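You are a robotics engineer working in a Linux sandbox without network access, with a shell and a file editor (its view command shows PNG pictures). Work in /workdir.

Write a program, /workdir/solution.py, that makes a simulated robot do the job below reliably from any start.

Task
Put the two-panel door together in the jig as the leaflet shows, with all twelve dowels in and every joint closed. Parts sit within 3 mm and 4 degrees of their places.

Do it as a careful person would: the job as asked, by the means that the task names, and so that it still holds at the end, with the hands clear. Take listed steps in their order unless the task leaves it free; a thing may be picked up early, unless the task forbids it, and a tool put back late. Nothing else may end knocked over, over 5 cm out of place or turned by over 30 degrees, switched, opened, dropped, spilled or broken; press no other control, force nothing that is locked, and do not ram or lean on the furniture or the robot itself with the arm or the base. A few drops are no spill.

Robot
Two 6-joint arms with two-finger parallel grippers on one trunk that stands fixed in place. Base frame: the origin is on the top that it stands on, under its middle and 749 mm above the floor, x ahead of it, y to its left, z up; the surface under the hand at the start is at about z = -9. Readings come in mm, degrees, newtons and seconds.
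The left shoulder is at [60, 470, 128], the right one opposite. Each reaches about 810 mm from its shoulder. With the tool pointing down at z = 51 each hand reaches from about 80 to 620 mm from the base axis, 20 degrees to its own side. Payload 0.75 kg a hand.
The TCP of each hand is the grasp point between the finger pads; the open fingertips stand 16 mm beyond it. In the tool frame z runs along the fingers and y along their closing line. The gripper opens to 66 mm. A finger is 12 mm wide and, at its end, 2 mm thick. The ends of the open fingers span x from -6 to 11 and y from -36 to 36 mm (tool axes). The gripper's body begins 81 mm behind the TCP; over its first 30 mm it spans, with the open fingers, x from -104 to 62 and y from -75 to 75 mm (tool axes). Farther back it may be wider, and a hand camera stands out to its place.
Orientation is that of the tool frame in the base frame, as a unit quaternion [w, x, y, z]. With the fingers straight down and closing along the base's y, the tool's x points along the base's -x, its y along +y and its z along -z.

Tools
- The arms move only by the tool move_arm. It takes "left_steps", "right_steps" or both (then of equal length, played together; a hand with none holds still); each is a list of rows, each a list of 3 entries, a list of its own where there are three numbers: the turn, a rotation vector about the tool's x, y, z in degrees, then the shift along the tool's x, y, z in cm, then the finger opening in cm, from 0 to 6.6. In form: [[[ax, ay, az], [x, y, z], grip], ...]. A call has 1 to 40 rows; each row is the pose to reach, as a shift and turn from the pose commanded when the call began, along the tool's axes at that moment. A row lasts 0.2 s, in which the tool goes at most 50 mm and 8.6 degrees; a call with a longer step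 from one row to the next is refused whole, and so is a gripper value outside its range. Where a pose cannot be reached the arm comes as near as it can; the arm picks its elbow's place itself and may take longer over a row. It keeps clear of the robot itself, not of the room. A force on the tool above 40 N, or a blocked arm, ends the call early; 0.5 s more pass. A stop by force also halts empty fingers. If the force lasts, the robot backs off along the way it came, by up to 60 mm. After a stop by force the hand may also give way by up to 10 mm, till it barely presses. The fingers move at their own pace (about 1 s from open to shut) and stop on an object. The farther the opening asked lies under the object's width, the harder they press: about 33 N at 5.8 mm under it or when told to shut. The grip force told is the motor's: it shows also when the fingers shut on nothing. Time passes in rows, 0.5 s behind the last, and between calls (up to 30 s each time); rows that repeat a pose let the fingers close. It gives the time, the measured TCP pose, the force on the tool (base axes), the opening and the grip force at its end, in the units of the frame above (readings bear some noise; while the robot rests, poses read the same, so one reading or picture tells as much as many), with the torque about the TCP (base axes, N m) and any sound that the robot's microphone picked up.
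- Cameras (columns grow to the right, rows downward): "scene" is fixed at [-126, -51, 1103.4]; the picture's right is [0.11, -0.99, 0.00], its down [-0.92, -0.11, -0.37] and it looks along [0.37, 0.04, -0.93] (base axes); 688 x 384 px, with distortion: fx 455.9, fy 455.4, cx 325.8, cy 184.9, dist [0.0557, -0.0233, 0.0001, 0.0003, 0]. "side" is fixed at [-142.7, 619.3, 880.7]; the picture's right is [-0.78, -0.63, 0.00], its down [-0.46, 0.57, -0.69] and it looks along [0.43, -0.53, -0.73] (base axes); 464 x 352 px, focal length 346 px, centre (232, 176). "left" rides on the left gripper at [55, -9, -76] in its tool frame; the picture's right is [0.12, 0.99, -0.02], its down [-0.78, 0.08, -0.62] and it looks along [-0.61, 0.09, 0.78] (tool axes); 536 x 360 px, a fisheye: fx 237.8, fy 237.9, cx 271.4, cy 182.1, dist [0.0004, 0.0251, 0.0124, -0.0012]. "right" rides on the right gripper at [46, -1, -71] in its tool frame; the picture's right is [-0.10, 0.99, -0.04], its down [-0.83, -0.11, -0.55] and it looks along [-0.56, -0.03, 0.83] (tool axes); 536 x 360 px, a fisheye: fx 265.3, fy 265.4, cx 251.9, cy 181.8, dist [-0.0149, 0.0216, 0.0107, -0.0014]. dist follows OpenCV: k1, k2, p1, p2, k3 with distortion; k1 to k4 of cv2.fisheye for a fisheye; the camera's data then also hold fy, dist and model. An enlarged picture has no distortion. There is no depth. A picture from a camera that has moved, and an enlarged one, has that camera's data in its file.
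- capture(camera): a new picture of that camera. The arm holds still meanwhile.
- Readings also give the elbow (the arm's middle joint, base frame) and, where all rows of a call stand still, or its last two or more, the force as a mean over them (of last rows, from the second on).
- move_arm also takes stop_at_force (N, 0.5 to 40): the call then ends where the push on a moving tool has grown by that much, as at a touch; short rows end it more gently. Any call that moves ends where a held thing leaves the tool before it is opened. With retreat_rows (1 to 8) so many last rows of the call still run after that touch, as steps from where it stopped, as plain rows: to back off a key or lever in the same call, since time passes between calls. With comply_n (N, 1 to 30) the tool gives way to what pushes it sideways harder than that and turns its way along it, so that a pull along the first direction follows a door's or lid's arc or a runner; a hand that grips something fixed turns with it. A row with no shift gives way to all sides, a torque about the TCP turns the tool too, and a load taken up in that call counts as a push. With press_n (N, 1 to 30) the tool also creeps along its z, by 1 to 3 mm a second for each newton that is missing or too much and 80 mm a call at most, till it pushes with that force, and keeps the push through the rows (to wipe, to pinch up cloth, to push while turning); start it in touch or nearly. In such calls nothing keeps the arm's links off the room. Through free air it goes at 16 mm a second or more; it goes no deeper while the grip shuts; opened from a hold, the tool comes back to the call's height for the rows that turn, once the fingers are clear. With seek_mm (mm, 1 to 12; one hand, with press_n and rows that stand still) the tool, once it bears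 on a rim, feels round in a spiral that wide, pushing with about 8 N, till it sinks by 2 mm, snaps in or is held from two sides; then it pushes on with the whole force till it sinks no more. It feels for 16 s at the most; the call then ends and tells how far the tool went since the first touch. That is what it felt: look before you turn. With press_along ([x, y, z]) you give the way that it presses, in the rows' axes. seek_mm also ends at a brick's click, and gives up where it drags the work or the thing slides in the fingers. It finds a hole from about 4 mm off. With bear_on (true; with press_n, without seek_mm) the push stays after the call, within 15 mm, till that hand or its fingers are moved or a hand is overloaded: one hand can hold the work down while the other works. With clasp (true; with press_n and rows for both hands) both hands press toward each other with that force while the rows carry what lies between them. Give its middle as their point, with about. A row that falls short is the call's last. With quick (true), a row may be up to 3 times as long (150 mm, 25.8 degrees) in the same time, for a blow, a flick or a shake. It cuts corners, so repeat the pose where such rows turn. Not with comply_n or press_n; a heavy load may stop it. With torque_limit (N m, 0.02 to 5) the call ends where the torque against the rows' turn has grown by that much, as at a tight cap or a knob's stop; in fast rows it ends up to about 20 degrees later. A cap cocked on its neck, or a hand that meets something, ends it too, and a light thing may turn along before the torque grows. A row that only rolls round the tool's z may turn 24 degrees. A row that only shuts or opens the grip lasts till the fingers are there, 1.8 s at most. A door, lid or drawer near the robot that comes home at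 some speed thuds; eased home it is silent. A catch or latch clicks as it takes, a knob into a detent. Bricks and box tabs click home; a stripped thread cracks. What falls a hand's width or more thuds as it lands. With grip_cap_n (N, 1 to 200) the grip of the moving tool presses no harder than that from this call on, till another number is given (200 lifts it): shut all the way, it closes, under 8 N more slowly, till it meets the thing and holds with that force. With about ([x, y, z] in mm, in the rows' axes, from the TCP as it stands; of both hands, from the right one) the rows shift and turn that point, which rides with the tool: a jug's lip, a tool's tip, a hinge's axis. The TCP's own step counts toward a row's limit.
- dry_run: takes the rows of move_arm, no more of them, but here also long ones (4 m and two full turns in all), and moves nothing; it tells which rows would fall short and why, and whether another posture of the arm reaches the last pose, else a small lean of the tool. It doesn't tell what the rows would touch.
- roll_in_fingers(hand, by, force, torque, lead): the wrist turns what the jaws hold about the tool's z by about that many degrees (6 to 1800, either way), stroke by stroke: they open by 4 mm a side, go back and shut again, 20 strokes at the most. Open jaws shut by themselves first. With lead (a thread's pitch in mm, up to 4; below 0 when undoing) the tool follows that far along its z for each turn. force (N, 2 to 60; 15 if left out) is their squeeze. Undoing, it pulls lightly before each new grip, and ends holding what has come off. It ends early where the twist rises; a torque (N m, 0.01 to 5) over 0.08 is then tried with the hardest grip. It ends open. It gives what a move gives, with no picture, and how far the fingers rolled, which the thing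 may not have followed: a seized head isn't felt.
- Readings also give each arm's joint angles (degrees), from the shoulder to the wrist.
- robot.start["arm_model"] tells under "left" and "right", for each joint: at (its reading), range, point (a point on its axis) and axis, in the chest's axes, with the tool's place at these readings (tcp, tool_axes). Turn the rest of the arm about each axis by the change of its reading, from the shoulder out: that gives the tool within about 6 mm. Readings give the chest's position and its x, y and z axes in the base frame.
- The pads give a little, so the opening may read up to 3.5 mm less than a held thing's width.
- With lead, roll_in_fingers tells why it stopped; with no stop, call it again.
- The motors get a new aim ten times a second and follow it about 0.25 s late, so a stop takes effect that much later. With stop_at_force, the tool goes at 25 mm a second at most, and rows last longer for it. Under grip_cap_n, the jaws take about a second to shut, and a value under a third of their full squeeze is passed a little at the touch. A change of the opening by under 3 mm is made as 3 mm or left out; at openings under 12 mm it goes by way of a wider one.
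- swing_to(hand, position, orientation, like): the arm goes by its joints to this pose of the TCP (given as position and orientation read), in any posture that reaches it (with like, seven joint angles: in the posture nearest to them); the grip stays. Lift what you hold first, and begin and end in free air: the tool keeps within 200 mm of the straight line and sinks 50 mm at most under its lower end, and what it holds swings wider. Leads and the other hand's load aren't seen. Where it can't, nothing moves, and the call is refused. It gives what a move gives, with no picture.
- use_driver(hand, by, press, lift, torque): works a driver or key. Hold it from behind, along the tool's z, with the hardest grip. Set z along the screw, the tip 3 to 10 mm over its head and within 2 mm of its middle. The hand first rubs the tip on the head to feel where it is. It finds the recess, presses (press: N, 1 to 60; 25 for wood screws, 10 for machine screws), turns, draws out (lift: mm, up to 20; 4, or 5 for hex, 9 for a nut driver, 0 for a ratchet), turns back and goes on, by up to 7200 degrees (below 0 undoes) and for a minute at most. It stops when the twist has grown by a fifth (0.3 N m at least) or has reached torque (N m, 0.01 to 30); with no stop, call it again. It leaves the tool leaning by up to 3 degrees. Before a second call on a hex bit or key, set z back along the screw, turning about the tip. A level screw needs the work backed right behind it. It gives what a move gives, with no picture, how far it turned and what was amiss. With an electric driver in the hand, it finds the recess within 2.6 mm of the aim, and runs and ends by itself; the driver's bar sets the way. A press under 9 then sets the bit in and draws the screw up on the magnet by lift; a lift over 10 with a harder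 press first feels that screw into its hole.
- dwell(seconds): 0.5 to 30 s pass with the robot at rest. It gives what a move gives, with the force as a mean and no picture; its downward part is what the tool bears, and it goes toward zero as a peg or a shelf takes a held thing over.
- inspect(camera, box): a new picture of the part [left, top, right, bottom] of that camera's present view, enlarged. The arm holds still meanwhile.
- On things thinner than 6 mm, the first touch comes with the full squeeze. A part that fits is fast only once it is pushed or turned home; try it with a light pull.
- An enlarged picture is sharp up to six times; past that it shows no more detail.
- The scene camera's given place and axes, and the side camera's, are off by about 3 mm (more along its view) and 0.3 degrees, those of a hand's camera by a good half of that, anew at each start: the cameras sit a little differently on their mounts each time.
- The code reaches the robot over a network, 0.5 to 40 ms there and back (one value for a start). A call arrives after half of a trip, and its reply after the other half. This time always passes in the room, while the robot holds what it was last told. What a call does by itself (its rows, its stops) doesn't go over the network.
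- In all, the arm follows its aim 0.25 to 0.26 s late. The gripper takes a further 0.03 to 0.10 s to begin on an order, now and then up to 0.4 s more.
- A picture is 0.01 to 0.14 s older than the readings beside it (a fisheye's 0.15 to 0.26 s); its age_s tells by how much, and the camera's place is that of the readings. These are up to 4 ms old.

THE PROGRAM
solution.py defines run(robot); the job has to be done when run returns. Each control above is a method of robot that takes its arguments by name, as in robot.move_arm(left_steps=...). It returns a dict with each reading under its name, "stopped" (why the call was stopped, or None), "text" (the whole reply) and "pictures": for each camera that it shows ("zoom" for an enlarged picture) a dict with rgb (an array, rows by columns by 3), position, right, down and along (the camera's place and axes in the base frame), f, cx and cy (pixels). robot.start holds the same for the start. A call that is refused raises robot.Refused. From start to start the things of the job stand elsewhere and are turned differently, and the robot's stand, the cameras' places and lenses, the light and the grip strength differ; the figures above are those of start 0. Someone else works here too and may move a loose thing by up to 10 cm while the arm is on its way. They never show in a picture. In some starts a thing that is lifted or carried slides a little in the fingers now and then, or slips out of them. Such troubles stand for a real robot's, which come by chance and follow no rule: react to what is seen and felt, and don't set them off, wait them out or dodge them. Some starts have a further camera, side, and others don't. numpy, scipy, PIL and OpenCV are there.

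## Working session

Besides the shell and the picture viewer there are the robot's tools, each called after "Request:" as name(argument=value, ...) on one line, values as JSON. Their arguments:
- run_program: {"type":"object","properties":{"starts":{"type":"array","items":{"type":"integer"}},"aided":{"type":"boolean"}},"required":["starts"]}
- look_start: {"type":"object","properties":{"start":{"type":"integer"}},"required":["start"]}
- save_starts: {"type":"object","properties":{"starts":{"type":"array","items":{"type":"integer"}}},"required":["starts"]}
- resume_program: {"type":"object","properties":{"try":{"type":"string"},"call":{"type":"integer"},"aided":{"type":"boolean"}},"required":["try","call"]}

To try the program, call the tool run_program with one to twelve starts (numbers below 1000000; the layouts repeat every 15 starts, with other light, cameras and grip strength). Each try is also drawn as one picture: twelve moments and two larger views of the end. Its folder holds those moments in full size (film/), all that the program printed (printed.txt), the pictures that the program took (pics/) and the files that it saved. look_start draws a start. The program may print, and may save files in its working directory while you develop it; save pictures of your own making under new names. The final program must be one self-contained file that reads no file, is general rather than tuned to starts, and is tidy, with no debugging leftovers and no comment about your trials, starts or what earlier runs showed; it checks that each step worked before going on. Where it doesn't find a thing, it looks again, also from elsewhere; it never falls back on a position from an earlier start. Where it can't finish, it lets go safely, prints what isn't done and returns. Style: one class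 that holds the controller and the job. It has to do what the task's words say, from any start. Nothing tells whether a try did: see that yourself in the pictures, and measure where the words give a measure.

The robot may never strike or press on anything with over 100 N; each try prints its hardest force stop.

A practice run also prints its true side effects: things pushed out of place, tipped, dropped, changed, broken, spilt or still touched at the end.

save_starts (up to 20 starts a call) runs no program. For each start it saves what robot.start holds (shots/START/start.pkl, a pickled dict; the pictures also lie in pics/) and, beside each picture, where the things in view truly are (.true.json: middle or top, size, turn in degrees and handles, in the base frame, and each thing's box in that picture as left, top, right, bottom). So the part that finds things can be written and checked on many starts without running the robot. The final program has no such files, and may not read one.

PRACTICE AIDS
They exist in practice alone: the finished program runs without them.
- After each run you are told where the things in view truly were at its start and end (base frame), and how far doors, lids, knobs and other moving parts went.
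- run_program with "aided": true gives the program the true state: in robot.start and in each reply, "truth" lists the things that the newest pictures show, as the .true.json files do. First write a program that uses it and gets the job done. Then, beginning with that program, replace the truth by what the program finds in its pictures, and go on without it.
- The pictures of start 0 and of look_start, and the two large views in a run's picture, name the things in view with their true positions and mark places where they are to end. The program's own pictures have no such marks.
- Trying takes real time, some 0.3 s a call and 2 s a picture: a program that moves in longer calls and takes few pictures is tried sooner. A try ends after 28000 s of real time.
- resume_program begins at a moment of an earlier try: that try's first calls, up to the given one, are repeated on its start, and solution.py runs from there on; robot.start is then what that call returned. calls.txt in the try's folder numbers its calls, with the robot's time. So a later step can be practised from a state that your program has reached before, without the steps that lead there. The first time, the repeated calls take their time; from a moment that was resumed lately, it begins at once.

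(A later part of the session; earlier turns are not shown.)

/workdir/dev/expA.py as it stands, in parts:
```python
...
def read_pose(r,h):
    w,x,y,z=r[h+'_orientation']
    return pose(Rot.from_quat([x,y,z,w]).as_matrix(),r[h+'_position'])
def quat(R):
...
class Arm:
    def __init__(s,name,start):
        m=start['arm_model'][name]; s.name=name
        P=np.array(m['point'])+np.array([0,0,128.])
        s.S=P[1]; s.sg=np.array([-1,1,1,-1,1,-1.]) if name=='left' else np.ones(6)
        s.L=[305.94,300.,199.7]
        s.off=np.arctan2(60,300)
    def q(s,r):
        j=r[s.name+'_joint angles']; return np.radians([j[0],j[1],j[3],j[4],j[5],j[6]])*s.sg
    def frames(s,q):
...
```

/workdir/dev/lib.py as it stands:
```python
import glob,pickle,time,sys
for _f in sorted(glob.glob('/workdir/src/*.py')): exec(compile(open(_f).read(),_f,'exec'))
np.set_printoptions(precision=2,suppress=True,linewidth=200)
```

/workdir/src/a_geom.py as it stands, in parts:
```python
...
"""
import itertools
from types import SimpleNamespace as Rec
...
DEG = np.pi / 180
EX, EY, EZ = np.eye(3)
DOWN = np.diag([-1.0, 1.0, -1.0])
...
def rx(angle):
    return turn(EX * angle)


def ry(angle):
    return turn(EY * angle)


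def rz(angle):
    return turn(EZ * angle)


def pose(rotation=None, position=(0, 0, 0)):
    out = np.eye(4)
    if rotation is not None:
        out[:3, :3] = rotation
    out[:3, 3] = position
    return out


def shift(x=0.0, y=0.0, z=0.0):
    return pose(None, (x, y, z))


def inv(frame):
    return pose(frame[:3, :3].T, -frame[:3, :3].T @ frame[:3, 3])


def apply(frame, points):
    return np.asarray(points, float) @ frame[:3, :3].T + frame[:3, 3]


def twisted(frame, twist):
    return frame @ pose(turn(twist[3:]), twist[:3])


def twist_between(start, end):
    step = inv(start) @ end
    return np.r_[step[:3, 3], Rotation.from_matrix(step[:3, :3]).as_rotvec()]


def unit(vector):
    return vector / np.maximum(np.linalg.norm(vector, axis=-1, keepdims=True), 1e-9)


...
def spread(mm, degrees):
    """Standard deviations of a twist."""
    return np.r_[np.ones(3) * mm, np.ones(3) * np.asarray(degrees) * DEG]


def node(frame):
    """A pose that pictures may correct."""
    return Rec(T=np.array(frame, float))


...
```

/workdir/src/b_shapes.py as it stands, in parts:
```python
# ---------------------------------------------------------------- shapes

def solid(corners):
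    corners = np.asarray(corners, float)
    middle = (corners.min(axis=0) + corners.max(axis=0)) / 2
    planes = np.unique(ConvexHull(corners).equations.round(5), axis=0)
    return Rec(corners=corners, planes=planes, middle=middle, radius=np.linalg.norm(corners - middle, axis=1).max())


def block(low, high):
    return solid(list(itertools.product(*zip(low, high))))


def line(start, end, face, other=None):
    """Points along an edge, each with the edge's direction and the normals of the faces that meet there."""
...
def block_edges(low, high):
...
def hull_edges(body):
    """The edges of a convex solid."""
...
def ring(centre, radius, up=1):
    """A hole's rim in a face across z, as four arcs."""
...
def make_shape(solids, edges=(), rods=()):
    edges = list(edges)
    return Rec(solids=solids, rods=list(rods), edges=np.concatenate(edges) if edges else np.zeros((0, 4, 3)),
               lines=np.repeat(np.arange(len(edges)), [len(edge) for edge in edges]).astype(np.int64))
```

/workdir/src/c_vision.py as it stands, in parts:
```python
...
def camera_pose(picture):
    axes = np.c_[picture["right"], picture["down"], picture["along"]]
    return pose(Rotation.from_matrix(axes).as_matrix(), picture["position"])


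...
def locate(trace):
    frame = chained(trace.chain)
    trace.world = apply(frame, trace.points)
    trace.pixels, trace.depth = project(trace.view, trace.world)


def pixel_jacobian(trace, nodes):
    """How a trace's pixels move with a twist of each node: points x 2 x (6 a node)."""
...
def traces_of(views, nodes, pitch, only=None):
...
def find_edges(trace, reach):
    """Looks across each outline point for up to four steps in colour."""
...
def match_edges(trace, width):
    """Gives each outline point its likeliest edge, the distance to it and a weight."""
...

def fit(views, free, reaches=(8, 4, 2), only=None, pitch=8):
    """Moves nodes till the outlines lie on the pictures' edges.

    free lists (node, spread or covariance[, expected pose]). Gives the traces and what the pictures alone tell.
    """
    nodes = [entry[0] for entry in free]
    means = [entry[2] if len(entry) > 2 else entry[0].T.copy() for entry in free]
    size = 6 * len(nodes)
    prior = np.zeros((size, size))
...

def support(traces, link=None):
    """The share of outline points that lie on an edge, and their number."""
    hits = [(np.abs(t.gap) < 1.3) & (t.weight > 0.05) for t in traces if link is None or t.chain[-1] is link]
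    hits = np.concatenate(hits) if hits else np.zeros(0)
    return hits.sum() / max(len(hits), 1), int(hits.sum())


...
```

View /tmp/a.png

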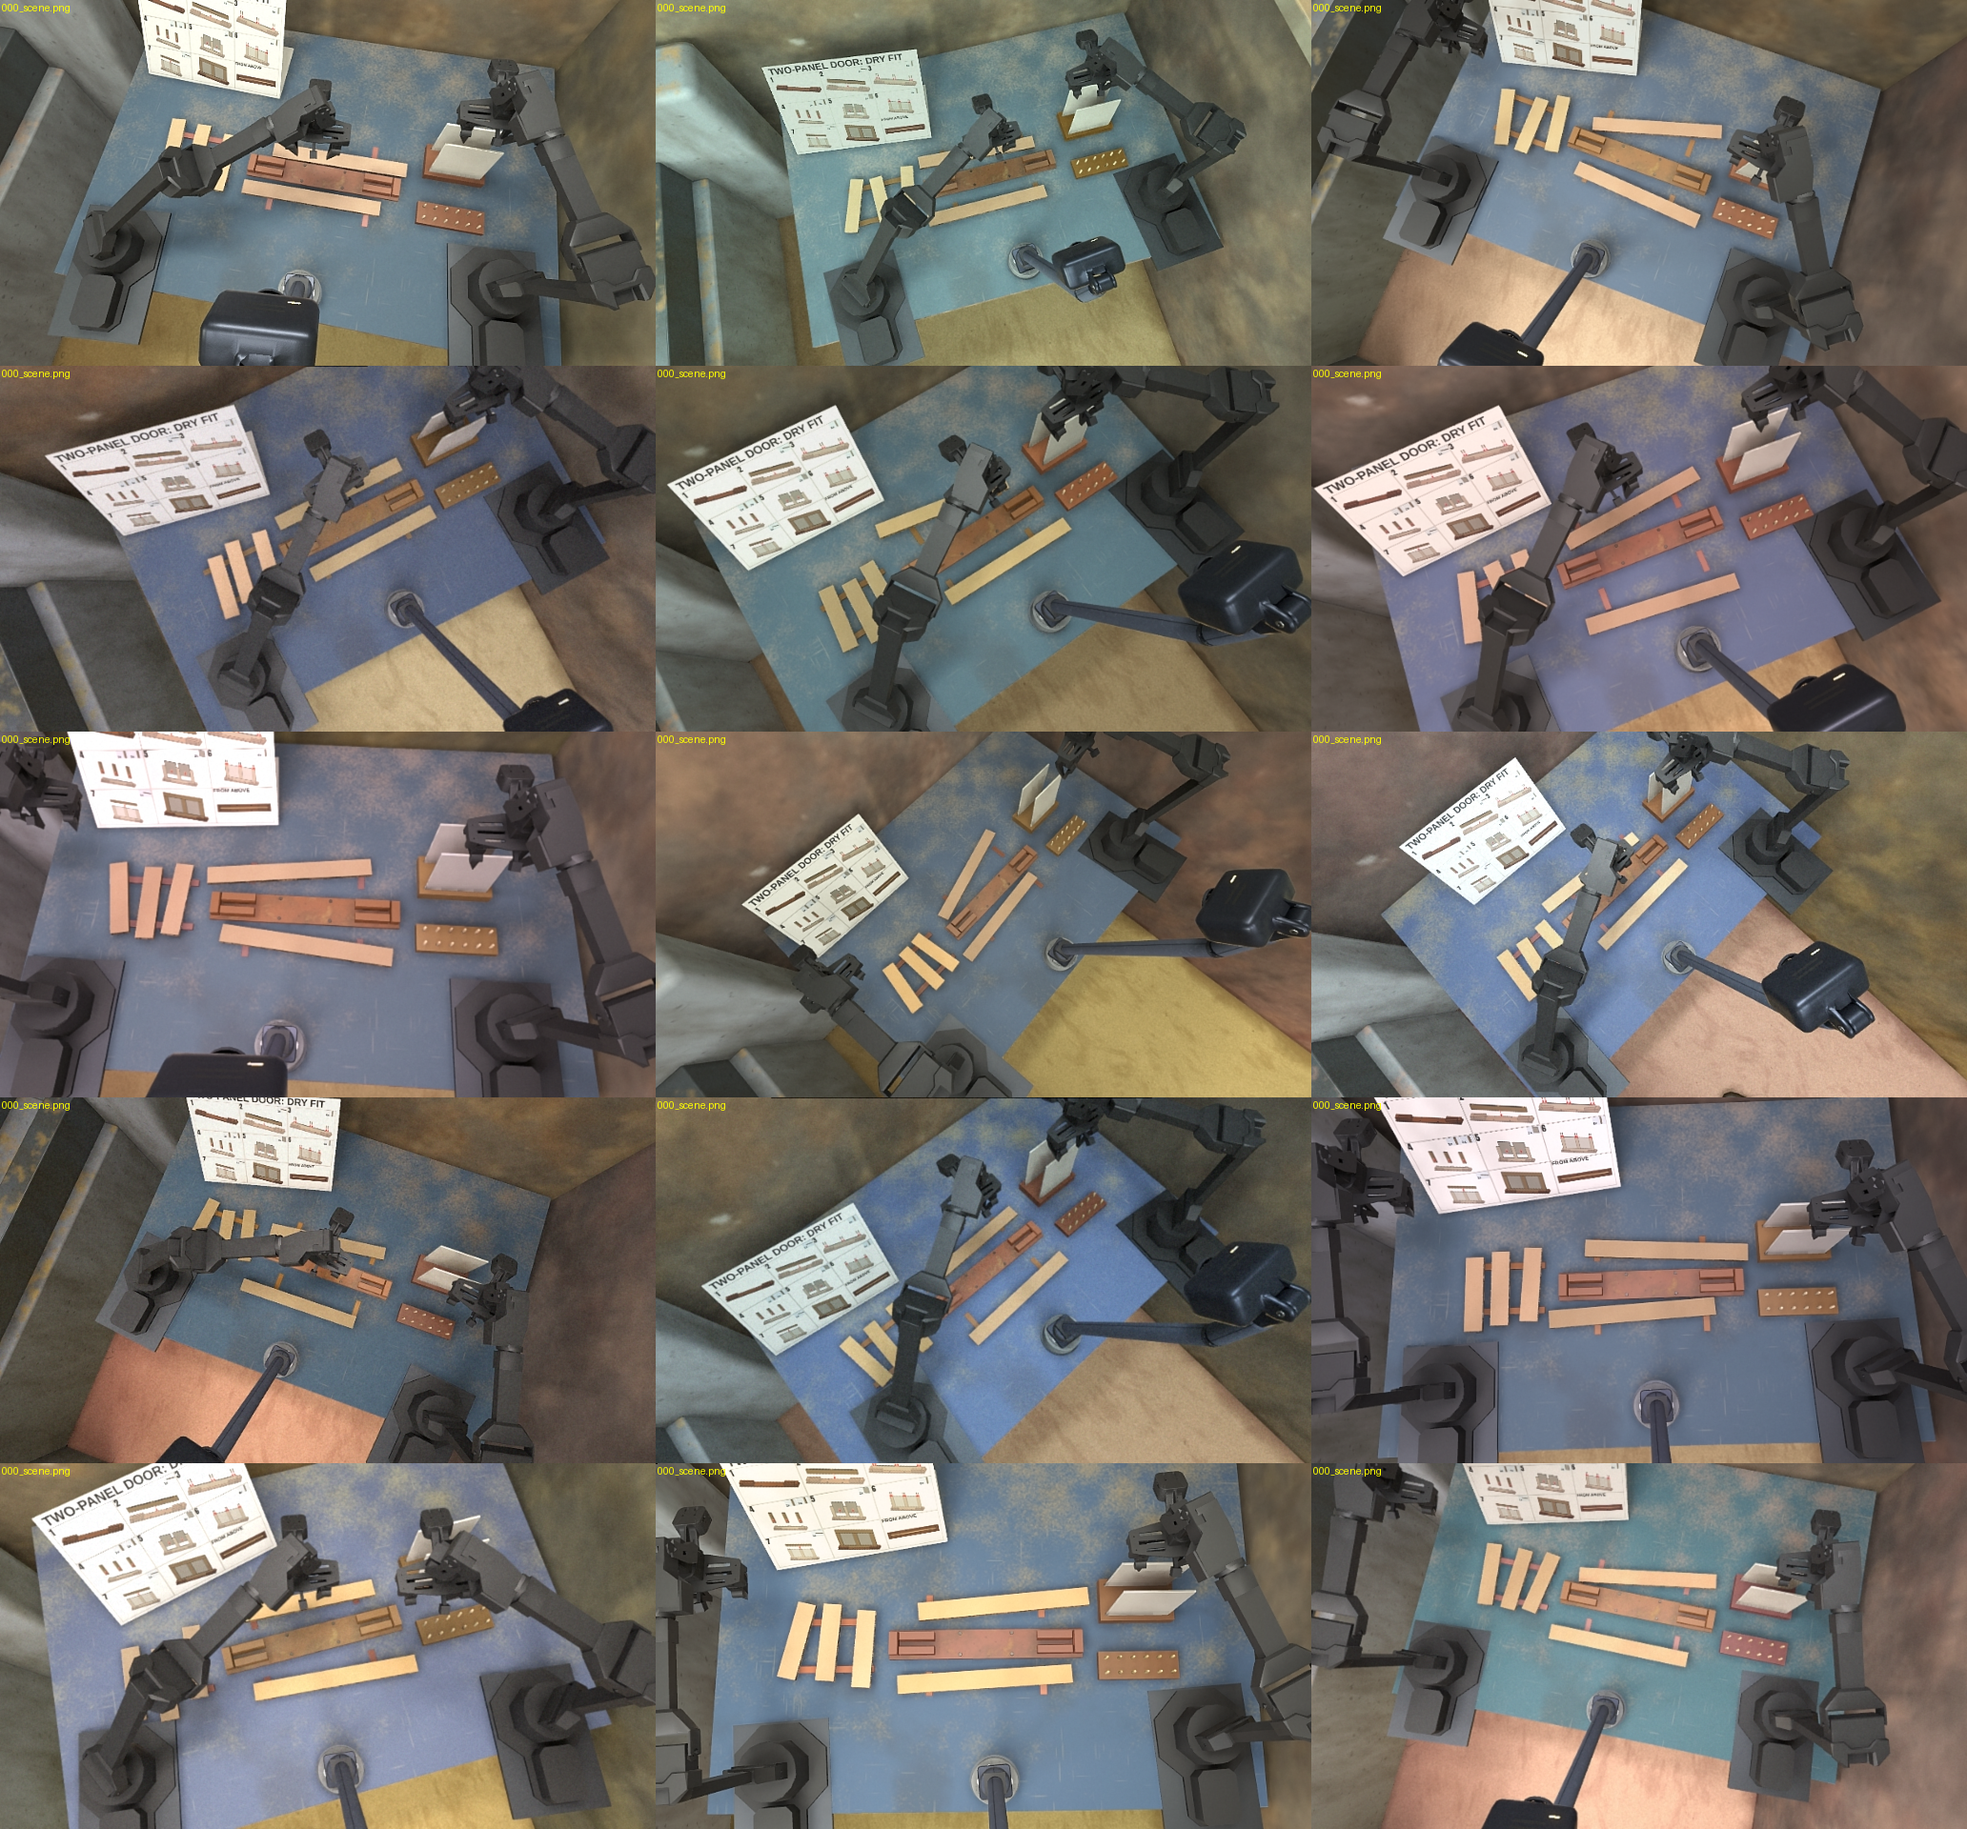

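```bash
cd /workdir && python3 - <<'EOF'
s=open('src/b_shapes.py').read()
s=s.replace('''    return Rec(corners=corners, planes=planes, middle=middle, radius=np.linalg.norm(corners - middle, axis=1).max())
''','''    half = corners.max(axis=0) - middle
    return Rec(corners=corners, planes=planes, middle=middle, half=half, radius=np.linalg.norm(half))
''')
s=s.replace('''    return Rec(solids=solids, rods=list(rods), edges''','''    return Rec(solids=solids, half=solids[0].half, rods=list(rods),
               edges''')
s+='''def plain_shape(half, marks=(), foot=False, rods=()):
    """A box about its middle or, with foot, standing on its origin."""
    low, high = -np.array(half, float), np.array(half, float)
    if foot:
        low[2], high[2] = 0, 2 * high[2]
    return make_shape([block(low, high)], block_edges(low, high) + list(marks), rods)


def stile_shape(k):
    half, marks = STILE * k, []
    for side in (-1, 1):
        marks += [arc for x in HOLES for arc in ring((side * x * k, 0, half[2]), BORE * k)]
        corners = [(side * x * k, y * GROOVE * k, half[2]) for x, y in ((16, -1), (163, -1), (163, 1), (16, 1))]
        marks += [line(corners[i - 1], corners[i], EZ) for i in range(4)]
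    return plain_shape(half, marks)


def rail_shape(k, grooved):
    (x, _, z), lip, floor = RAIL * k, GROOVE * k, (RAIL[0] - GROOVE_DEPTH) * k
    edges = block_edges(-RAIL * k, RAIL * k)
    for side in grooved:
        edges = [edge[(edge[:, 0, 0] * side < floor) | (np.abs(edge[:, 0, 1]) > lip)] for edge in edges]
        edges += [line((side * x, y, -z), (side * x, y, z), side * EX) for y in (-lip, lip)]
        for end in (-1, 1):
            notch = [(side * a, b, end * z) for a, b in ((x, -lip), (floor, -lip), (floor, lip), (x, lip))]
            edges += [line(notch[i], notch[i + 1], end * EZ) for i in range(3)]
    for side, end in itertools.product((-1, 1), repeat=2):
        edges += ring((side * HOLES[0] * k, 0, end * z), BORE * k, end)
    return make_shape([block(-RAIL * k, RAIL * k)], edges)


def jig_shape(k):
    """A base with two chamfered cheeks and a stop at each end."""
    solids = [block(np.array([-224.5, -34.5, 0]) * k, np.array([224.5, 34.5, JIG_FLOOR]) * k)]
    for a in (-1, 1):
        section = [(0, JIG_FLOOR), (20, JIG_FLOOR), (20, JIG_TOP), (2, JIG_TOP), (0, JIG_TOP - 5)]
        solids.append(solid(k * np.array([(a * (200.75 + 1.05 * d), y, z) for y in (-26, 26) for d, z in section])))
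        for b in (-1, 1):
            solids.append(solid(k * np.array([(a * x, b * (6.2 + d), z) for x in (118, 198) for d, z in section])))
    return make_shape(solids, [edge for body in solids for edge in hull_edges(body)])


def dowel_seats(k):
    return [np.array([30 * (i - 2.5), 17 * j, 22.5]) * k for i in range(6) for j in (-1, 1)]


def kit_shapes(k):
    """The shapes of a kit that is k times the nominal size. Planks and slats are stiles and rails seen from afar."""
    def rod(middle):
        return Rec(middle=middle, half=DOWEL[2] * k, radius=DOWEL[0] * k, tip=1.8 * k, taper=2.0 * k)

    tray = np.array([91.8, 32, 9]) * k
    return dict(jig=jig_shape(k), plank=plain_shape(STILE * k), stile=stile_shape(k), slat=plain_shape(RAIL * k),
                rail=rail_shape(k, [1]), twin=rail_shape(k, [-1, 1]), panel=plain_shape(PANEL * k),
                dowel=make_shape([block(-DOWEL * k * [0.7, 0.7, 0.9], DOWEL * k * [0.7, 0.7, 0.9])], [], [rod(np.zeros(3))]),
                stock=plain_shape(tray, foot=True, rods=[rod(seat) for seat in dowel_seats(k)]),
                tray=plain_shape(tray, foot=True), rack=plain_shape(np.array([85.5, 50, 12]) * k, foot=True))


'''
s=s.replace('''# ---------------------------------------------------------------- shapes
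''','''# ---------------------------------------------------------------- shapes

# Nominal half sizes of the parts as they stand in the door: x along the jig, y through the door, z up.
STILE = np.array([200, 6, 21.0])
RAIL = np.array([21, 6, 90.0])
PANEL = np.array([72.5, 2.5, 94])
DOWEL = np.array([3, 3, 17.5])
HOLES = (10, 169, 189)
BORE, GROOVE, GROOVE_DEPTH = 3.1, 2.75, 5.0
JIG_FLOOR, JIG_TOP = 8.0, 30.0

''')
open('src/b_shapes.py','w').write(s)

s=open('src/c_vision.py').read()
a=s.index('def fit('); b=s.index('def support(')
s=s[:a]+'''def fit(views, free, reaches=(8, 4, 2), only=None, shared=None):
    """Moves nodes till the outlines lie on the pictures' edges.

    free lists (node, spread[, expected pose]). Each column of shared is a further source of error that twists all
    nodes together; its size is given back as "sources".
    """
    nodes = [entry[0] for entry in free]
    means = [entry[2] if len(entry) > 2 else entry[0].T.copy() for entry in free]
    size = 6 * len(nodes)
    shared = np.zeros((size, 0)) if shared is None else shared
    prior = np.linalg.inv(np.diag(np.concatenate([entry[1] for entry in free]) ** 2 + 1e-10) + shared @ shared.T)

    def strayed():
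        return np.concatenate([twist_between(mean, link.T) for link, mean in zip(nodes, means)])

    traces, info = [], prior
    for reach in reaches:
        traces = traces_of(views, nodes, 8, only)
        for trace in traces:
            find_edges(trace, reach)
            trace.rows = np.einsum("ni,nij->nj", trace.normal, pixel_jacobian(trace, nodes))
            counts = np.unique(trace.lines, return_inverse=True, return_counts=True)
            trace.share = 1 / (0.35 ** 2 + 0.2 ** 2 * counts[2][counts[1]])
        for width in np.maximum(np.array([0.8, 0.6, 0.45, 0.35]) * reach, 1.0):
            info, pull = prior.copy(), -prior @ strayed()
            for trace in traces:
                locate(trace)
                match_edges(trace, width)
                weighted = trace.rows.T * (trace.weight * trace.share / max(width / 1.5, 1) ** 2)
                info += weighted @ trace.rows
                pull += weighted @ trace.gap
            for link, step in zip(nodes, np.linalg.solve(info, pull).reshape(-1, 6)):
                link.T = twisted(link.T, step)
    for trace in traces:
        locate(trace)
        match_edges(trace, 1.5)
    return Rec(traces=traces, doubt=np.linalg.inv(info), sources=shared.T @ prior @ strayed())


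'''+s[b:]
open('src/c_vision.py','w').write(s)
EOF
cat > src/e_arm.py <<'EOF'
# ---------------------------------------------------------------- the arms

UPPER_ARM, FOREARM, HAND = 305.94, 300.0, 199.75
KINK = np.arctan2(60, 300)
LIMITS = np.array([[-110, 110], [-75, 68], [24, 165], [-168, 168], [14, 120], [-170, 170]]) * DEG
LEVERS = np.array([500, 500, 400, 200, 250, 150.0])
STIFFNESS = np.array([43, 265, 227, 78, 37, 10.4]) * 1000
DEAD_BAND = np.array([0.27, 0.62, 0.33, 0.17, 0.12, 0.22]) * DEG
EXTRA_LAG = np.array([0.06, 0, 0.005, 0.012, 0.095, 0.04])
FINGERTIP = np.array([3.0, 0, 16.5])
WIDE_OPEN = 66.0


def links(arm, q):
    """The poses of upper arm, forearm and tool, and each joint's axis with a point on it."""
    waist = rz(q[0])
    upper = pose(waist @ ry(q[1] + KINK), arm.shoulder)
    fore = pose(waist @ ry(q[1] + q[2]), arm.shoulder + upper[:3, 2] * UPPER_ARM)
    wrist = fore[:3, 3] + fore[:3, 2] * FOREARM
    rolled = fore[:3, :3] @ rz(q[3])
    hand = rolled @ ry(q[4]) @ rz(q[5])
    return Rec(upper=upper, fore=fore, tool=pose(hand, wrist + hand[:, 2] * HAND),
               points=np.array([arm.shoulder, arm.shoulder, fore[:3, 3], wrist, wrist, wrist]),
               axes=np.array([EZ, waist[:, 1], waist[:, 1], fore[:3, 2], rolled[:, 1], hand[:, 2]]))


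def jacobian(chain, point):
    """How a point that rides with the tool shifts and turns with each joint, in base axes."""
    return np.r_[np.cross(chain.axes, point - chain.points).T, chain.axes.T]


def joints_for(arm, tool, slack=0.0):
    """The joint angles for a tool pose with the elbow up and the wrist bent down, or None."""
    wrist = tool[:3, 3] - tool[:3, 2] * HAND - arm.shoulder
    cosine = (wrist @ wrist - UPPER_ARM ** 2 - FOREARM ** 2) / (2 * UPPER_ARM * FOREARM)
    if abs(cosine) > 1:
        return None
    waist, bend = np.arctan2(wrist[1], wrist[0]), np.arccos(cosine)
    lean = (np.arctan2(np.hypot(*wrist[:2]), wrist[2])
            - np.arctan2(FOREARM * np.sin(bend), UPPER_ARM + FOREARM * cosine))
    rest = (rz(waist) @ ry(lean + bend)).T @ tool[:3, :3]
    q = np.array([waist, lean - KINK, bend + KINK, np.arctan2(rest[1, 2], rest[0, 2]),
                  np.arccos(np.clip(rest[2, 2], -1, 1)), np.arctan2(rest[2, 1], -rest[2, 0])])
    return q if ((q > LIMITS[:, 0] - slack) & (q < LIMITS[:, 1] + slack)).all() else None


def strain(q):
    """Grows as joints come near the ends of their range."""
    room = np.minimum(q - LIMITS[:, 0], LIMITS[:, 1] - q)
    return float((np.clip(1 - room / (np.array([10, 10, 25, 25, 20, 15]) * DEG), 0, None) ** 2).sum())


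def sag(chain):
    """How far each joint gives way under the arm's own weight."""
    torque = np.zeros(6)
    for moment, count in ((chain.upper[:3, :3] @ [750, 0, 5650], 2), (chain.fore[:3, 2] * 1750, 3),
                          (chain.tool[:3, 2] * 420, 6)):
        torque[:count] += chain.axes[:count] @ np.cross(EZ, moment)
    return torque / STIFFNESS


def read_pose(reply, name):
    w, x, y, z = reply[name + "_orientation"]
    return pose(Rotation.from_quat([x, y, z, w]).as_matrix(), reply[name + "_position"])


def read_joints(arm, reply):
    """The joint readings, sharpened by the reading of the tool's pose."""
    q = np.array(reply[arm.name + "_joint angles"])[[0, 1, 3, 4, 5, 6]] * DEG * arm.signs
    chain, tool = links(arm, q), read_pose(reply, arm.name)
    weights = 1 / spread(0.04, 0.035)
    rows = np.r_[jacobian(chain, tool[:3, 3]) * weights[:, None], np.eye(6) / (0.03 * DEG)]
    return q + np.linalg.lstsq(rows, np.r_[offset_between(chain.tool, tool) * weights, np.zeros(6)], rcond=None)[0]


def make_arm(name, start):
    side = 1 if name == "left" else -1
    arm = Rec(name=name, side=side, signs=np.array([-side, 1, 1, -side, 1, -side]),
              shoulder=np.round(np.array(start["arm_model"][name]["point"][1]) + start["chest position"]),
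              offsets=np.zeros(6), mount=np.zeros(6), heading=np.zeros(6), grip=WIDE_OPEN, held=None, aim=None)
    arm.lens = {key: value for key, value in start["pictures"][name].items() if key != "rgb"}
    arm.lens["size"] = np.array(start["pictures"][name]["rgb"].shape[1::-1])
    arm.camera = inv(read_pose(start, name)) @ camera_pose(arm.lens)
    return arm


# ---------------------------------------------------------------- keeping clear

def skin(body, pitch):
    """Points all over a solid with eight corners."""
    cube = body.corners.reshape(2, 2, 2, 3)
    counts = [int(np.linalg.norm(np.diff(cube, axis=axis), axis=-1).max() / pitch) + 2 for axis in range(3)]
    grid = np.array(list(itertools.product(*[np.linspace(0, 1, count) for count in counts])))
    grid = grid[((grid == 0) | (grid == 1)).any(axis=1)]
    shares = np.stack([1 - grid, grid], axis=2)
    return np.einsum("ni,nj,nk,ijkc->nc", shares[:, 0], shares[:, 1], shares[:, 2], cube)


@functools.lru_cache(maxsize=None)
def hand_shape(gap, camera):
    """The fingers and the gripper's body, with points on them and the room that each point needs."""
    sections = [(16.5, -2.5, 8.5, 0, 2.5), (8, -5, 11.5, 0, 8), (-2, -9, 15, 0, 14), (-15, -15, 19, 1, 20),
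                (-42, -28, 29, 4, 29), (-72, -22, 24, 6, 29)]
    fingers = [solid([(x, side * (gap / 2 + y), z) for z, *cut in pair for x in cut[:2] for y in cut[2:]])
               for side in (-1, 1) for pair in zip(sections, sections[1:])]
    body = [block((-22, -75, -97), (24, 75, -70)), block((-42, -24, -135), (30, 24, -85)),
            block((-75, -20, -136), (-42, 20, -110)), block((-114, -26, -138), (-72, 26, -96)),
            block(np.array(camera) + (-7, -9, -22), np.array(camera) + (17, 9, -1)),
            block((-33, -33, -220), (33, 33, -135))]
    shape = make_shape(fingers + body)
    skins = [skin(piece, 8) for piece in fingers] + [skin(piece, 20) for piece in body]
    shape.points = np.concatenate(skins)
    shape.pads = np.repeat([0] * len(fingers) + [6] * len(body), [len(points) for points in skins])
    shape.fingers = make_shape(fingers + body[:1])
    return shape


def hand_of(arm, gap):
    return hand_shape(int(round(gap)), tuple(arm.camera[:3, 3].round()))


UPPER_SHAPE = make_shape([block((-75, -40, 40), (25, 40, 330))])
FORE_SHAPE = make_shape([block((-30, -52, -25), (30, 52, 70)), block((-28, -28, 70), (28, 28, 262))])
UPPER_POINTS = skin(UPPER_SHAPE.solids[0], 60)
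FORE_POINTS = np.concatenate([skin(body, 30) for body in FORE_SHAPE.solids])


def arm_bodies(arm, q, gap):
    chain = links(arm, q)
    return [(UPPER_SHAPE, chain.upper), (FORE_SHAPE, chain.fore), (hand_of(arm, gap), chain.tool)]


def boxed(bodies):
    """The boxes round the solids of (shape, pose) pairs."""
    backs = [shift(*-piece.middle) @ back for back, shape in ((inv(frame), shape) for shape, frame in bodies)
             for piece in shape.solids]
    halves = [piece.half for shape, _ in bodies for piece in shape.solids]
    return Rec(backs=np.array(backs, np.float32)[:, :3].transpose(1, 0, 2).reshape(-1, 4),
               halves=np.array(halves, np.float32).T.reshape(-1, 1))


def distances(points, boxes):
    """About how far each point is from the nearest box; below zero inside."""
    local = boxes.backs @ np.c_[points, np.ones(len(points))].astype(np.float32).T
    np.abs(local, out=local)
    local -= boxes.halves
    return local.reshape(3, -1, len(points)).max(axis=0).min(axis=0)


def clearance(arm, q, gap, boxes, load=None):
    """The least distance of an arm, and of the points that it carries, from the boxes and from itself."""
    chain, hand = links(arm, q), hand_of(arm, gap)
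    ahead, pads = hand.points, hand.pads
    if load is not None:
        ahead, pads = np.r_[ahead, load], np.r_[pads, np.zeros(len(load))]
    points = apply(chain.tool, ahead)
    limbs = np.r_[apply(chain.fore, FORE_POINTS), apply(chain.upper, UPPER_POINTS[UPPER_POINTS[:, 2] > 200])]
    itself = boxed([(UPPER_SHAPE, chain.upper), (FORE_SHAPE, chain.fore)])
    return min((distances(np.r_[points, limbs], boxes) - np.r_[pads, np.full(len(limbs), 5)]).min(),
               distances(points[ahead[:, 2] > -134], itself).min() + 10)


def reach_of(start, end):
    return float(np.linalg.norm((end - start) * LEVERS))


def find_path(start, goal, room, rng, wanted):
    """Joint waypoints from start to goal that keep room(q) at wanted, but for near their ends; or None."""
    ends = [(start, room(start) - 2), (goal, room(goal) - 2)]

    def advance(here, there):
        length, gone, last = max(reach_of(here, there), 1e-6), 0.0, here
        while True:
            q = here + (there - here) * min(gone / length, 1)
            spare = room(q) - min([wanted] + [least + 0.06 * reach_of(q, end) for end, least in ends])
            if spare < 0 or gone >= length:
                return (last, False) if spare < 0 else (there, True)
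            gone, last = gone + max(7.0, 0.7 * spare), q

    if advance(start, goal)[1]:
        return [start, goal]
    trees = [[[start]], [[goal]]]
    for attempt in range(500):
        scatter = rng.normal(size=6) * (60 + attempt) / LEVERS - np.array([0, 0.2, 0, 0, 0, 0])
        target, branches = np.clip(start + (goal - start) * rng.uniform(-0.1, 1.1) + scatter, *LIMITS.T), {}
        for side in (attempt % 2, 1 - attempt % 2):
            branch = min(trees[side], key=lambda known: reach_of(known[-1], target))
            target, arrived = advance(branch[-1], target)
            branches[side] = branch + [target]
            if reach_of(branch[-1], target) > 10:
                trees[side].append(branches[side])
        if arrived:
            path = branches[0] + branches[1][-2::-1]
            for _ in range(12):
                i, j = sorted(rng.choice(len(path) - 1, 2, replace=False))
                cut = [path[n] + (path[n + 1] - path[n]) * rng.uniform() for n in (i, j)]
                if advance(*cut)[1]:
                    path = path[:i + 1] + cut + path[j + 1:]
            return path
    return None


def paced(arm, path, step):
    """Joint angles along a path, one for each row, that ease in and out; step is a row's most in mm."""
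    fine = np.concatenate([np.linspace(a, b, int(reach_of(a, b) / 15) + 2)[1:] for a, b in zip(path, path[1:])])
    fine = np.r_[[path[0]], fine]
    tools = [links(arm, q).tool for q in fine]
    twists = np.array([twist_between(a, b) for a, b in zip(tools, tools[1:])])
    costs = np.max([np.linalg.norm(twists[:, :3], axis=1), np.linalg.norm(twists[:, 3:], axis=1) * 330,
                    np.abs(np.diff(fine, axis=0)).max(axis=1) * 280], axis=0)
    marks = np.r_[0, np.cumsum(costs + 1e-9)]
    count = 2
    while True:
        speeds = np.minimum(np.minimum(np.arange(count) + 1, count - np.arange(count) - 0.4) / 3, 1)
        if speeds.sum() * step >= marks[-1]:
            stations = np.cumsum(speeds) / speeds.sum() * marks[-1]
            return list(np.array([np.interp(stations, marks, column) for column in fine.T]).T)
        count += 1


EOF
python3 - <<'EOF'
s=open('/workdir/src/a_geom.py').read()
s=s.replace("import itertools","import functools\nimport itertools")
s=s.replace('''def unit(vector):''','''def offset_between(start, end):
    """The shift and turn from one pose to another in base axes."""
    return np.r_[end[:3, 3] - start[:3, 3], start[:3, :3] @ twist_between(start, end)[3:]]


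def unit(vector):''')
open('/workdir/src/a_geom.py','w').write(s)
EOF
cat > /tmp/t.py <<'EOF'
exec(open('/workdir/dev/lib.py').read())
d=pickle.load(open('shots/7/start.pkl','rb')); a=make_arm('right',d); b=make_arm('left',d); q=read_joints(a,d); print(q/DEG,a.shoulder,offset_between(links(a,q).tool,read_pose(d,'right')), len(hand_of(a,66).points),len(FORE_POINTS))
S=kit_shapes(.95); bx=boxed(arm_bodies(b,read_joints(b,d),66)+[(S['jig'],shift(300,0,0))]*5)
t=time.time()
for i in range(200): c=clearance(a,q,66,bx)
print(c,(time.time()-t)/200); t=time.time()
for i in range(200): joints_for(a,links(a,q).tool)
print((time.time()-t)/200)
# D-optimal calibration poses for the right arm
rng=np.random.default_rng(0); C=[]
while len(C)<1500:
    p=np.array([rng.uniform(200,400),-rng.uniform(-80,130),rng.uniform(100,280)])
    R=ry(rng.uniform(-.9,.7))@rx(rng.uniform(-0.3,1.0))@rz(rng.uniform(-2,3.4))@DOWN
    q=joints_for(a,pose(R,p))
    if q is None or strain(q)>.1 or abs(q[3])>1.6: continue
    c=p+R@[50,0,-75]; dd=R@[-.3,0,.95]
    if dd[2]>-.6: continue
    g=c-dd*c[2]/dd[2]
    if not(260<g[0]<350 and abs(g[1])<150): continue
    ob=boxed([(plain_shape((130,200,200)),shift(400,-400,0)),(plain_shape((500,600,50)),shift(300,0,0)),(plain_shape((50,50,900)),shift(0,0,0)),(plain_shape((100,600,300)),shift(610,0,0))])
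    if clearance(a,q,66,ob)<25: continue
    ch=links(a,q); J=jacobian(ch,c); W=np.zeros((6,5)); W[:3,:3]=np.eye(3); W[:3,3]=np.cross(EZ,c-[300,0,0]); W[5,3]=1; W[:3,4]=c-[300,0,0]
    M=np.zeros((6,6)); M[:3,:3]=M[3:,3:]=R
    A=np.c_[J*np.array([1,1,1,3,3,3])*DEG,M*spread(1.7,.17),W*[10,10,10,.02,.03]]/spread(.3,.07)[:,None]; C.append((q,A.T@A))
tests=[links(a,joints_for(a,pose(rx(t)@rz(np.pi/2)@DOWN,p))) for t,p in((.5,(250,-350,40)),(.5,(300,0,60)),(.6,(300,0,250)),(1.3,(300,0,330)),(0,(300,-180,250)))]
def score(idx):
    P=np.linalg.inv(np.eye(17)+sum(C[i][1] for i in idx)); t=0
    for ch in tests:
        J=jacobian(ch,ch.tool[:3,3])[:3]*np.array([1,1,1,3,3,3])*DEG; t+=np.trace(J@P[:6,:6]@J.T)/5
    return t+np.trace(P[6:9,6:9])*1.7**2
idx=list(range(7))
for it in range(3):
    for k in range(7):
        idx[k]=min(range(len(C)),key=lambda i:score(idx[:k]+[i]+idx[k+1:]))
    print(score(idx)**.5)
best=min(itertools.permutations(idx),key=lambda p:sum(abs(C[i][0]-C[j][0]).max() for i,j in zip(p,p[1:])))
for i in best: print((C[i][0]/DEG).round().astype(int).tolist(),links(a,C[i][0]).tool[:3,3])
EOF
python3 /tmp/t.py
```

```text
[ 21.55 -16.    88.68  -0.14 108.21  21.4 ] [  60. -470.  128.] [ 0.01 -0.02  0.01 -0.    0.    0.  ] 1312 148
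47.84668 0.00044873595237731933
8.174896240234375e-05
4.925567618241767
4.92519015095116
4.925148043939833
[84, 0, 121, -40, 54, 120] [ 201.11 -129.58  106.79]
[56, 42, 49, 6, 106, 144] [313.57 -56.66 114.93]
[50, -16, 114, 41, 51, 69] [ 225.18 -114.85  257.36]
[56, 47, 42, 22, 80, 46] [334.32  68.26 114.37]
[85, -6, 125, -67, 44, -61] [218.59 -90.81 167.83]
[80, 21, 86, -41, 87, -78] [259.74 -81.86 150.01]
[48, 35, 68, 38, 63, -124] [367.06  26.02 120.75]
```

```bash
cd /workdir && python3 - <<'EOF'
s=open('/workdir/src/e_arm.py').read()
s=s.replace("skins = [skin(piece, 8) for piece in fingers] + [skin(piece, 20) for piece in body]","skins = [skin(piece, min(9 - piece.middle[2] / 6, 24)) for piece in shape.solids]")
open('/workdir/src/e_arm.py','w').write(s)
EOF
sed -i 's/np.array(\[1,1,1,3,3,3\])/np.array([.001,1,1,3,3,3])/g' /tmp/t.py; python3 /tmp/t.py
```

```text
[ 21.55 -16.    88.68  -0.14 108.21  21.4 ] [  60. -470.  128.] [ 0.01 -0.02  0.01 -0.    0.    0.  ] 724 148
47.84668 0.00037292718887329103
8.305788040161133e-05
0.5122264348719345
0.5092447404016336
0.5090220611624686
[84, 0, 121, -40, 54, 120] [ 201.11 -129.58  106.79]
[56, 42, 49, 6, 106, 144] [313.57 -56.66 114.93]
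[50, -16, 114, 41, 51, 69] [ 225.18 -114.85  257.36]
[56, 47, 42, 22, 80, 46] [334.32  68.26 114.37]
[85, -6, 125, -67, 44, -61] [218.59 -90.81 167.83]
[80, 21, 86, -41, 87, -78] [259.74 -81.86 150.01]
[48, 35, 68, 38, 63, -124] [367.06  26.02 120.75]
```

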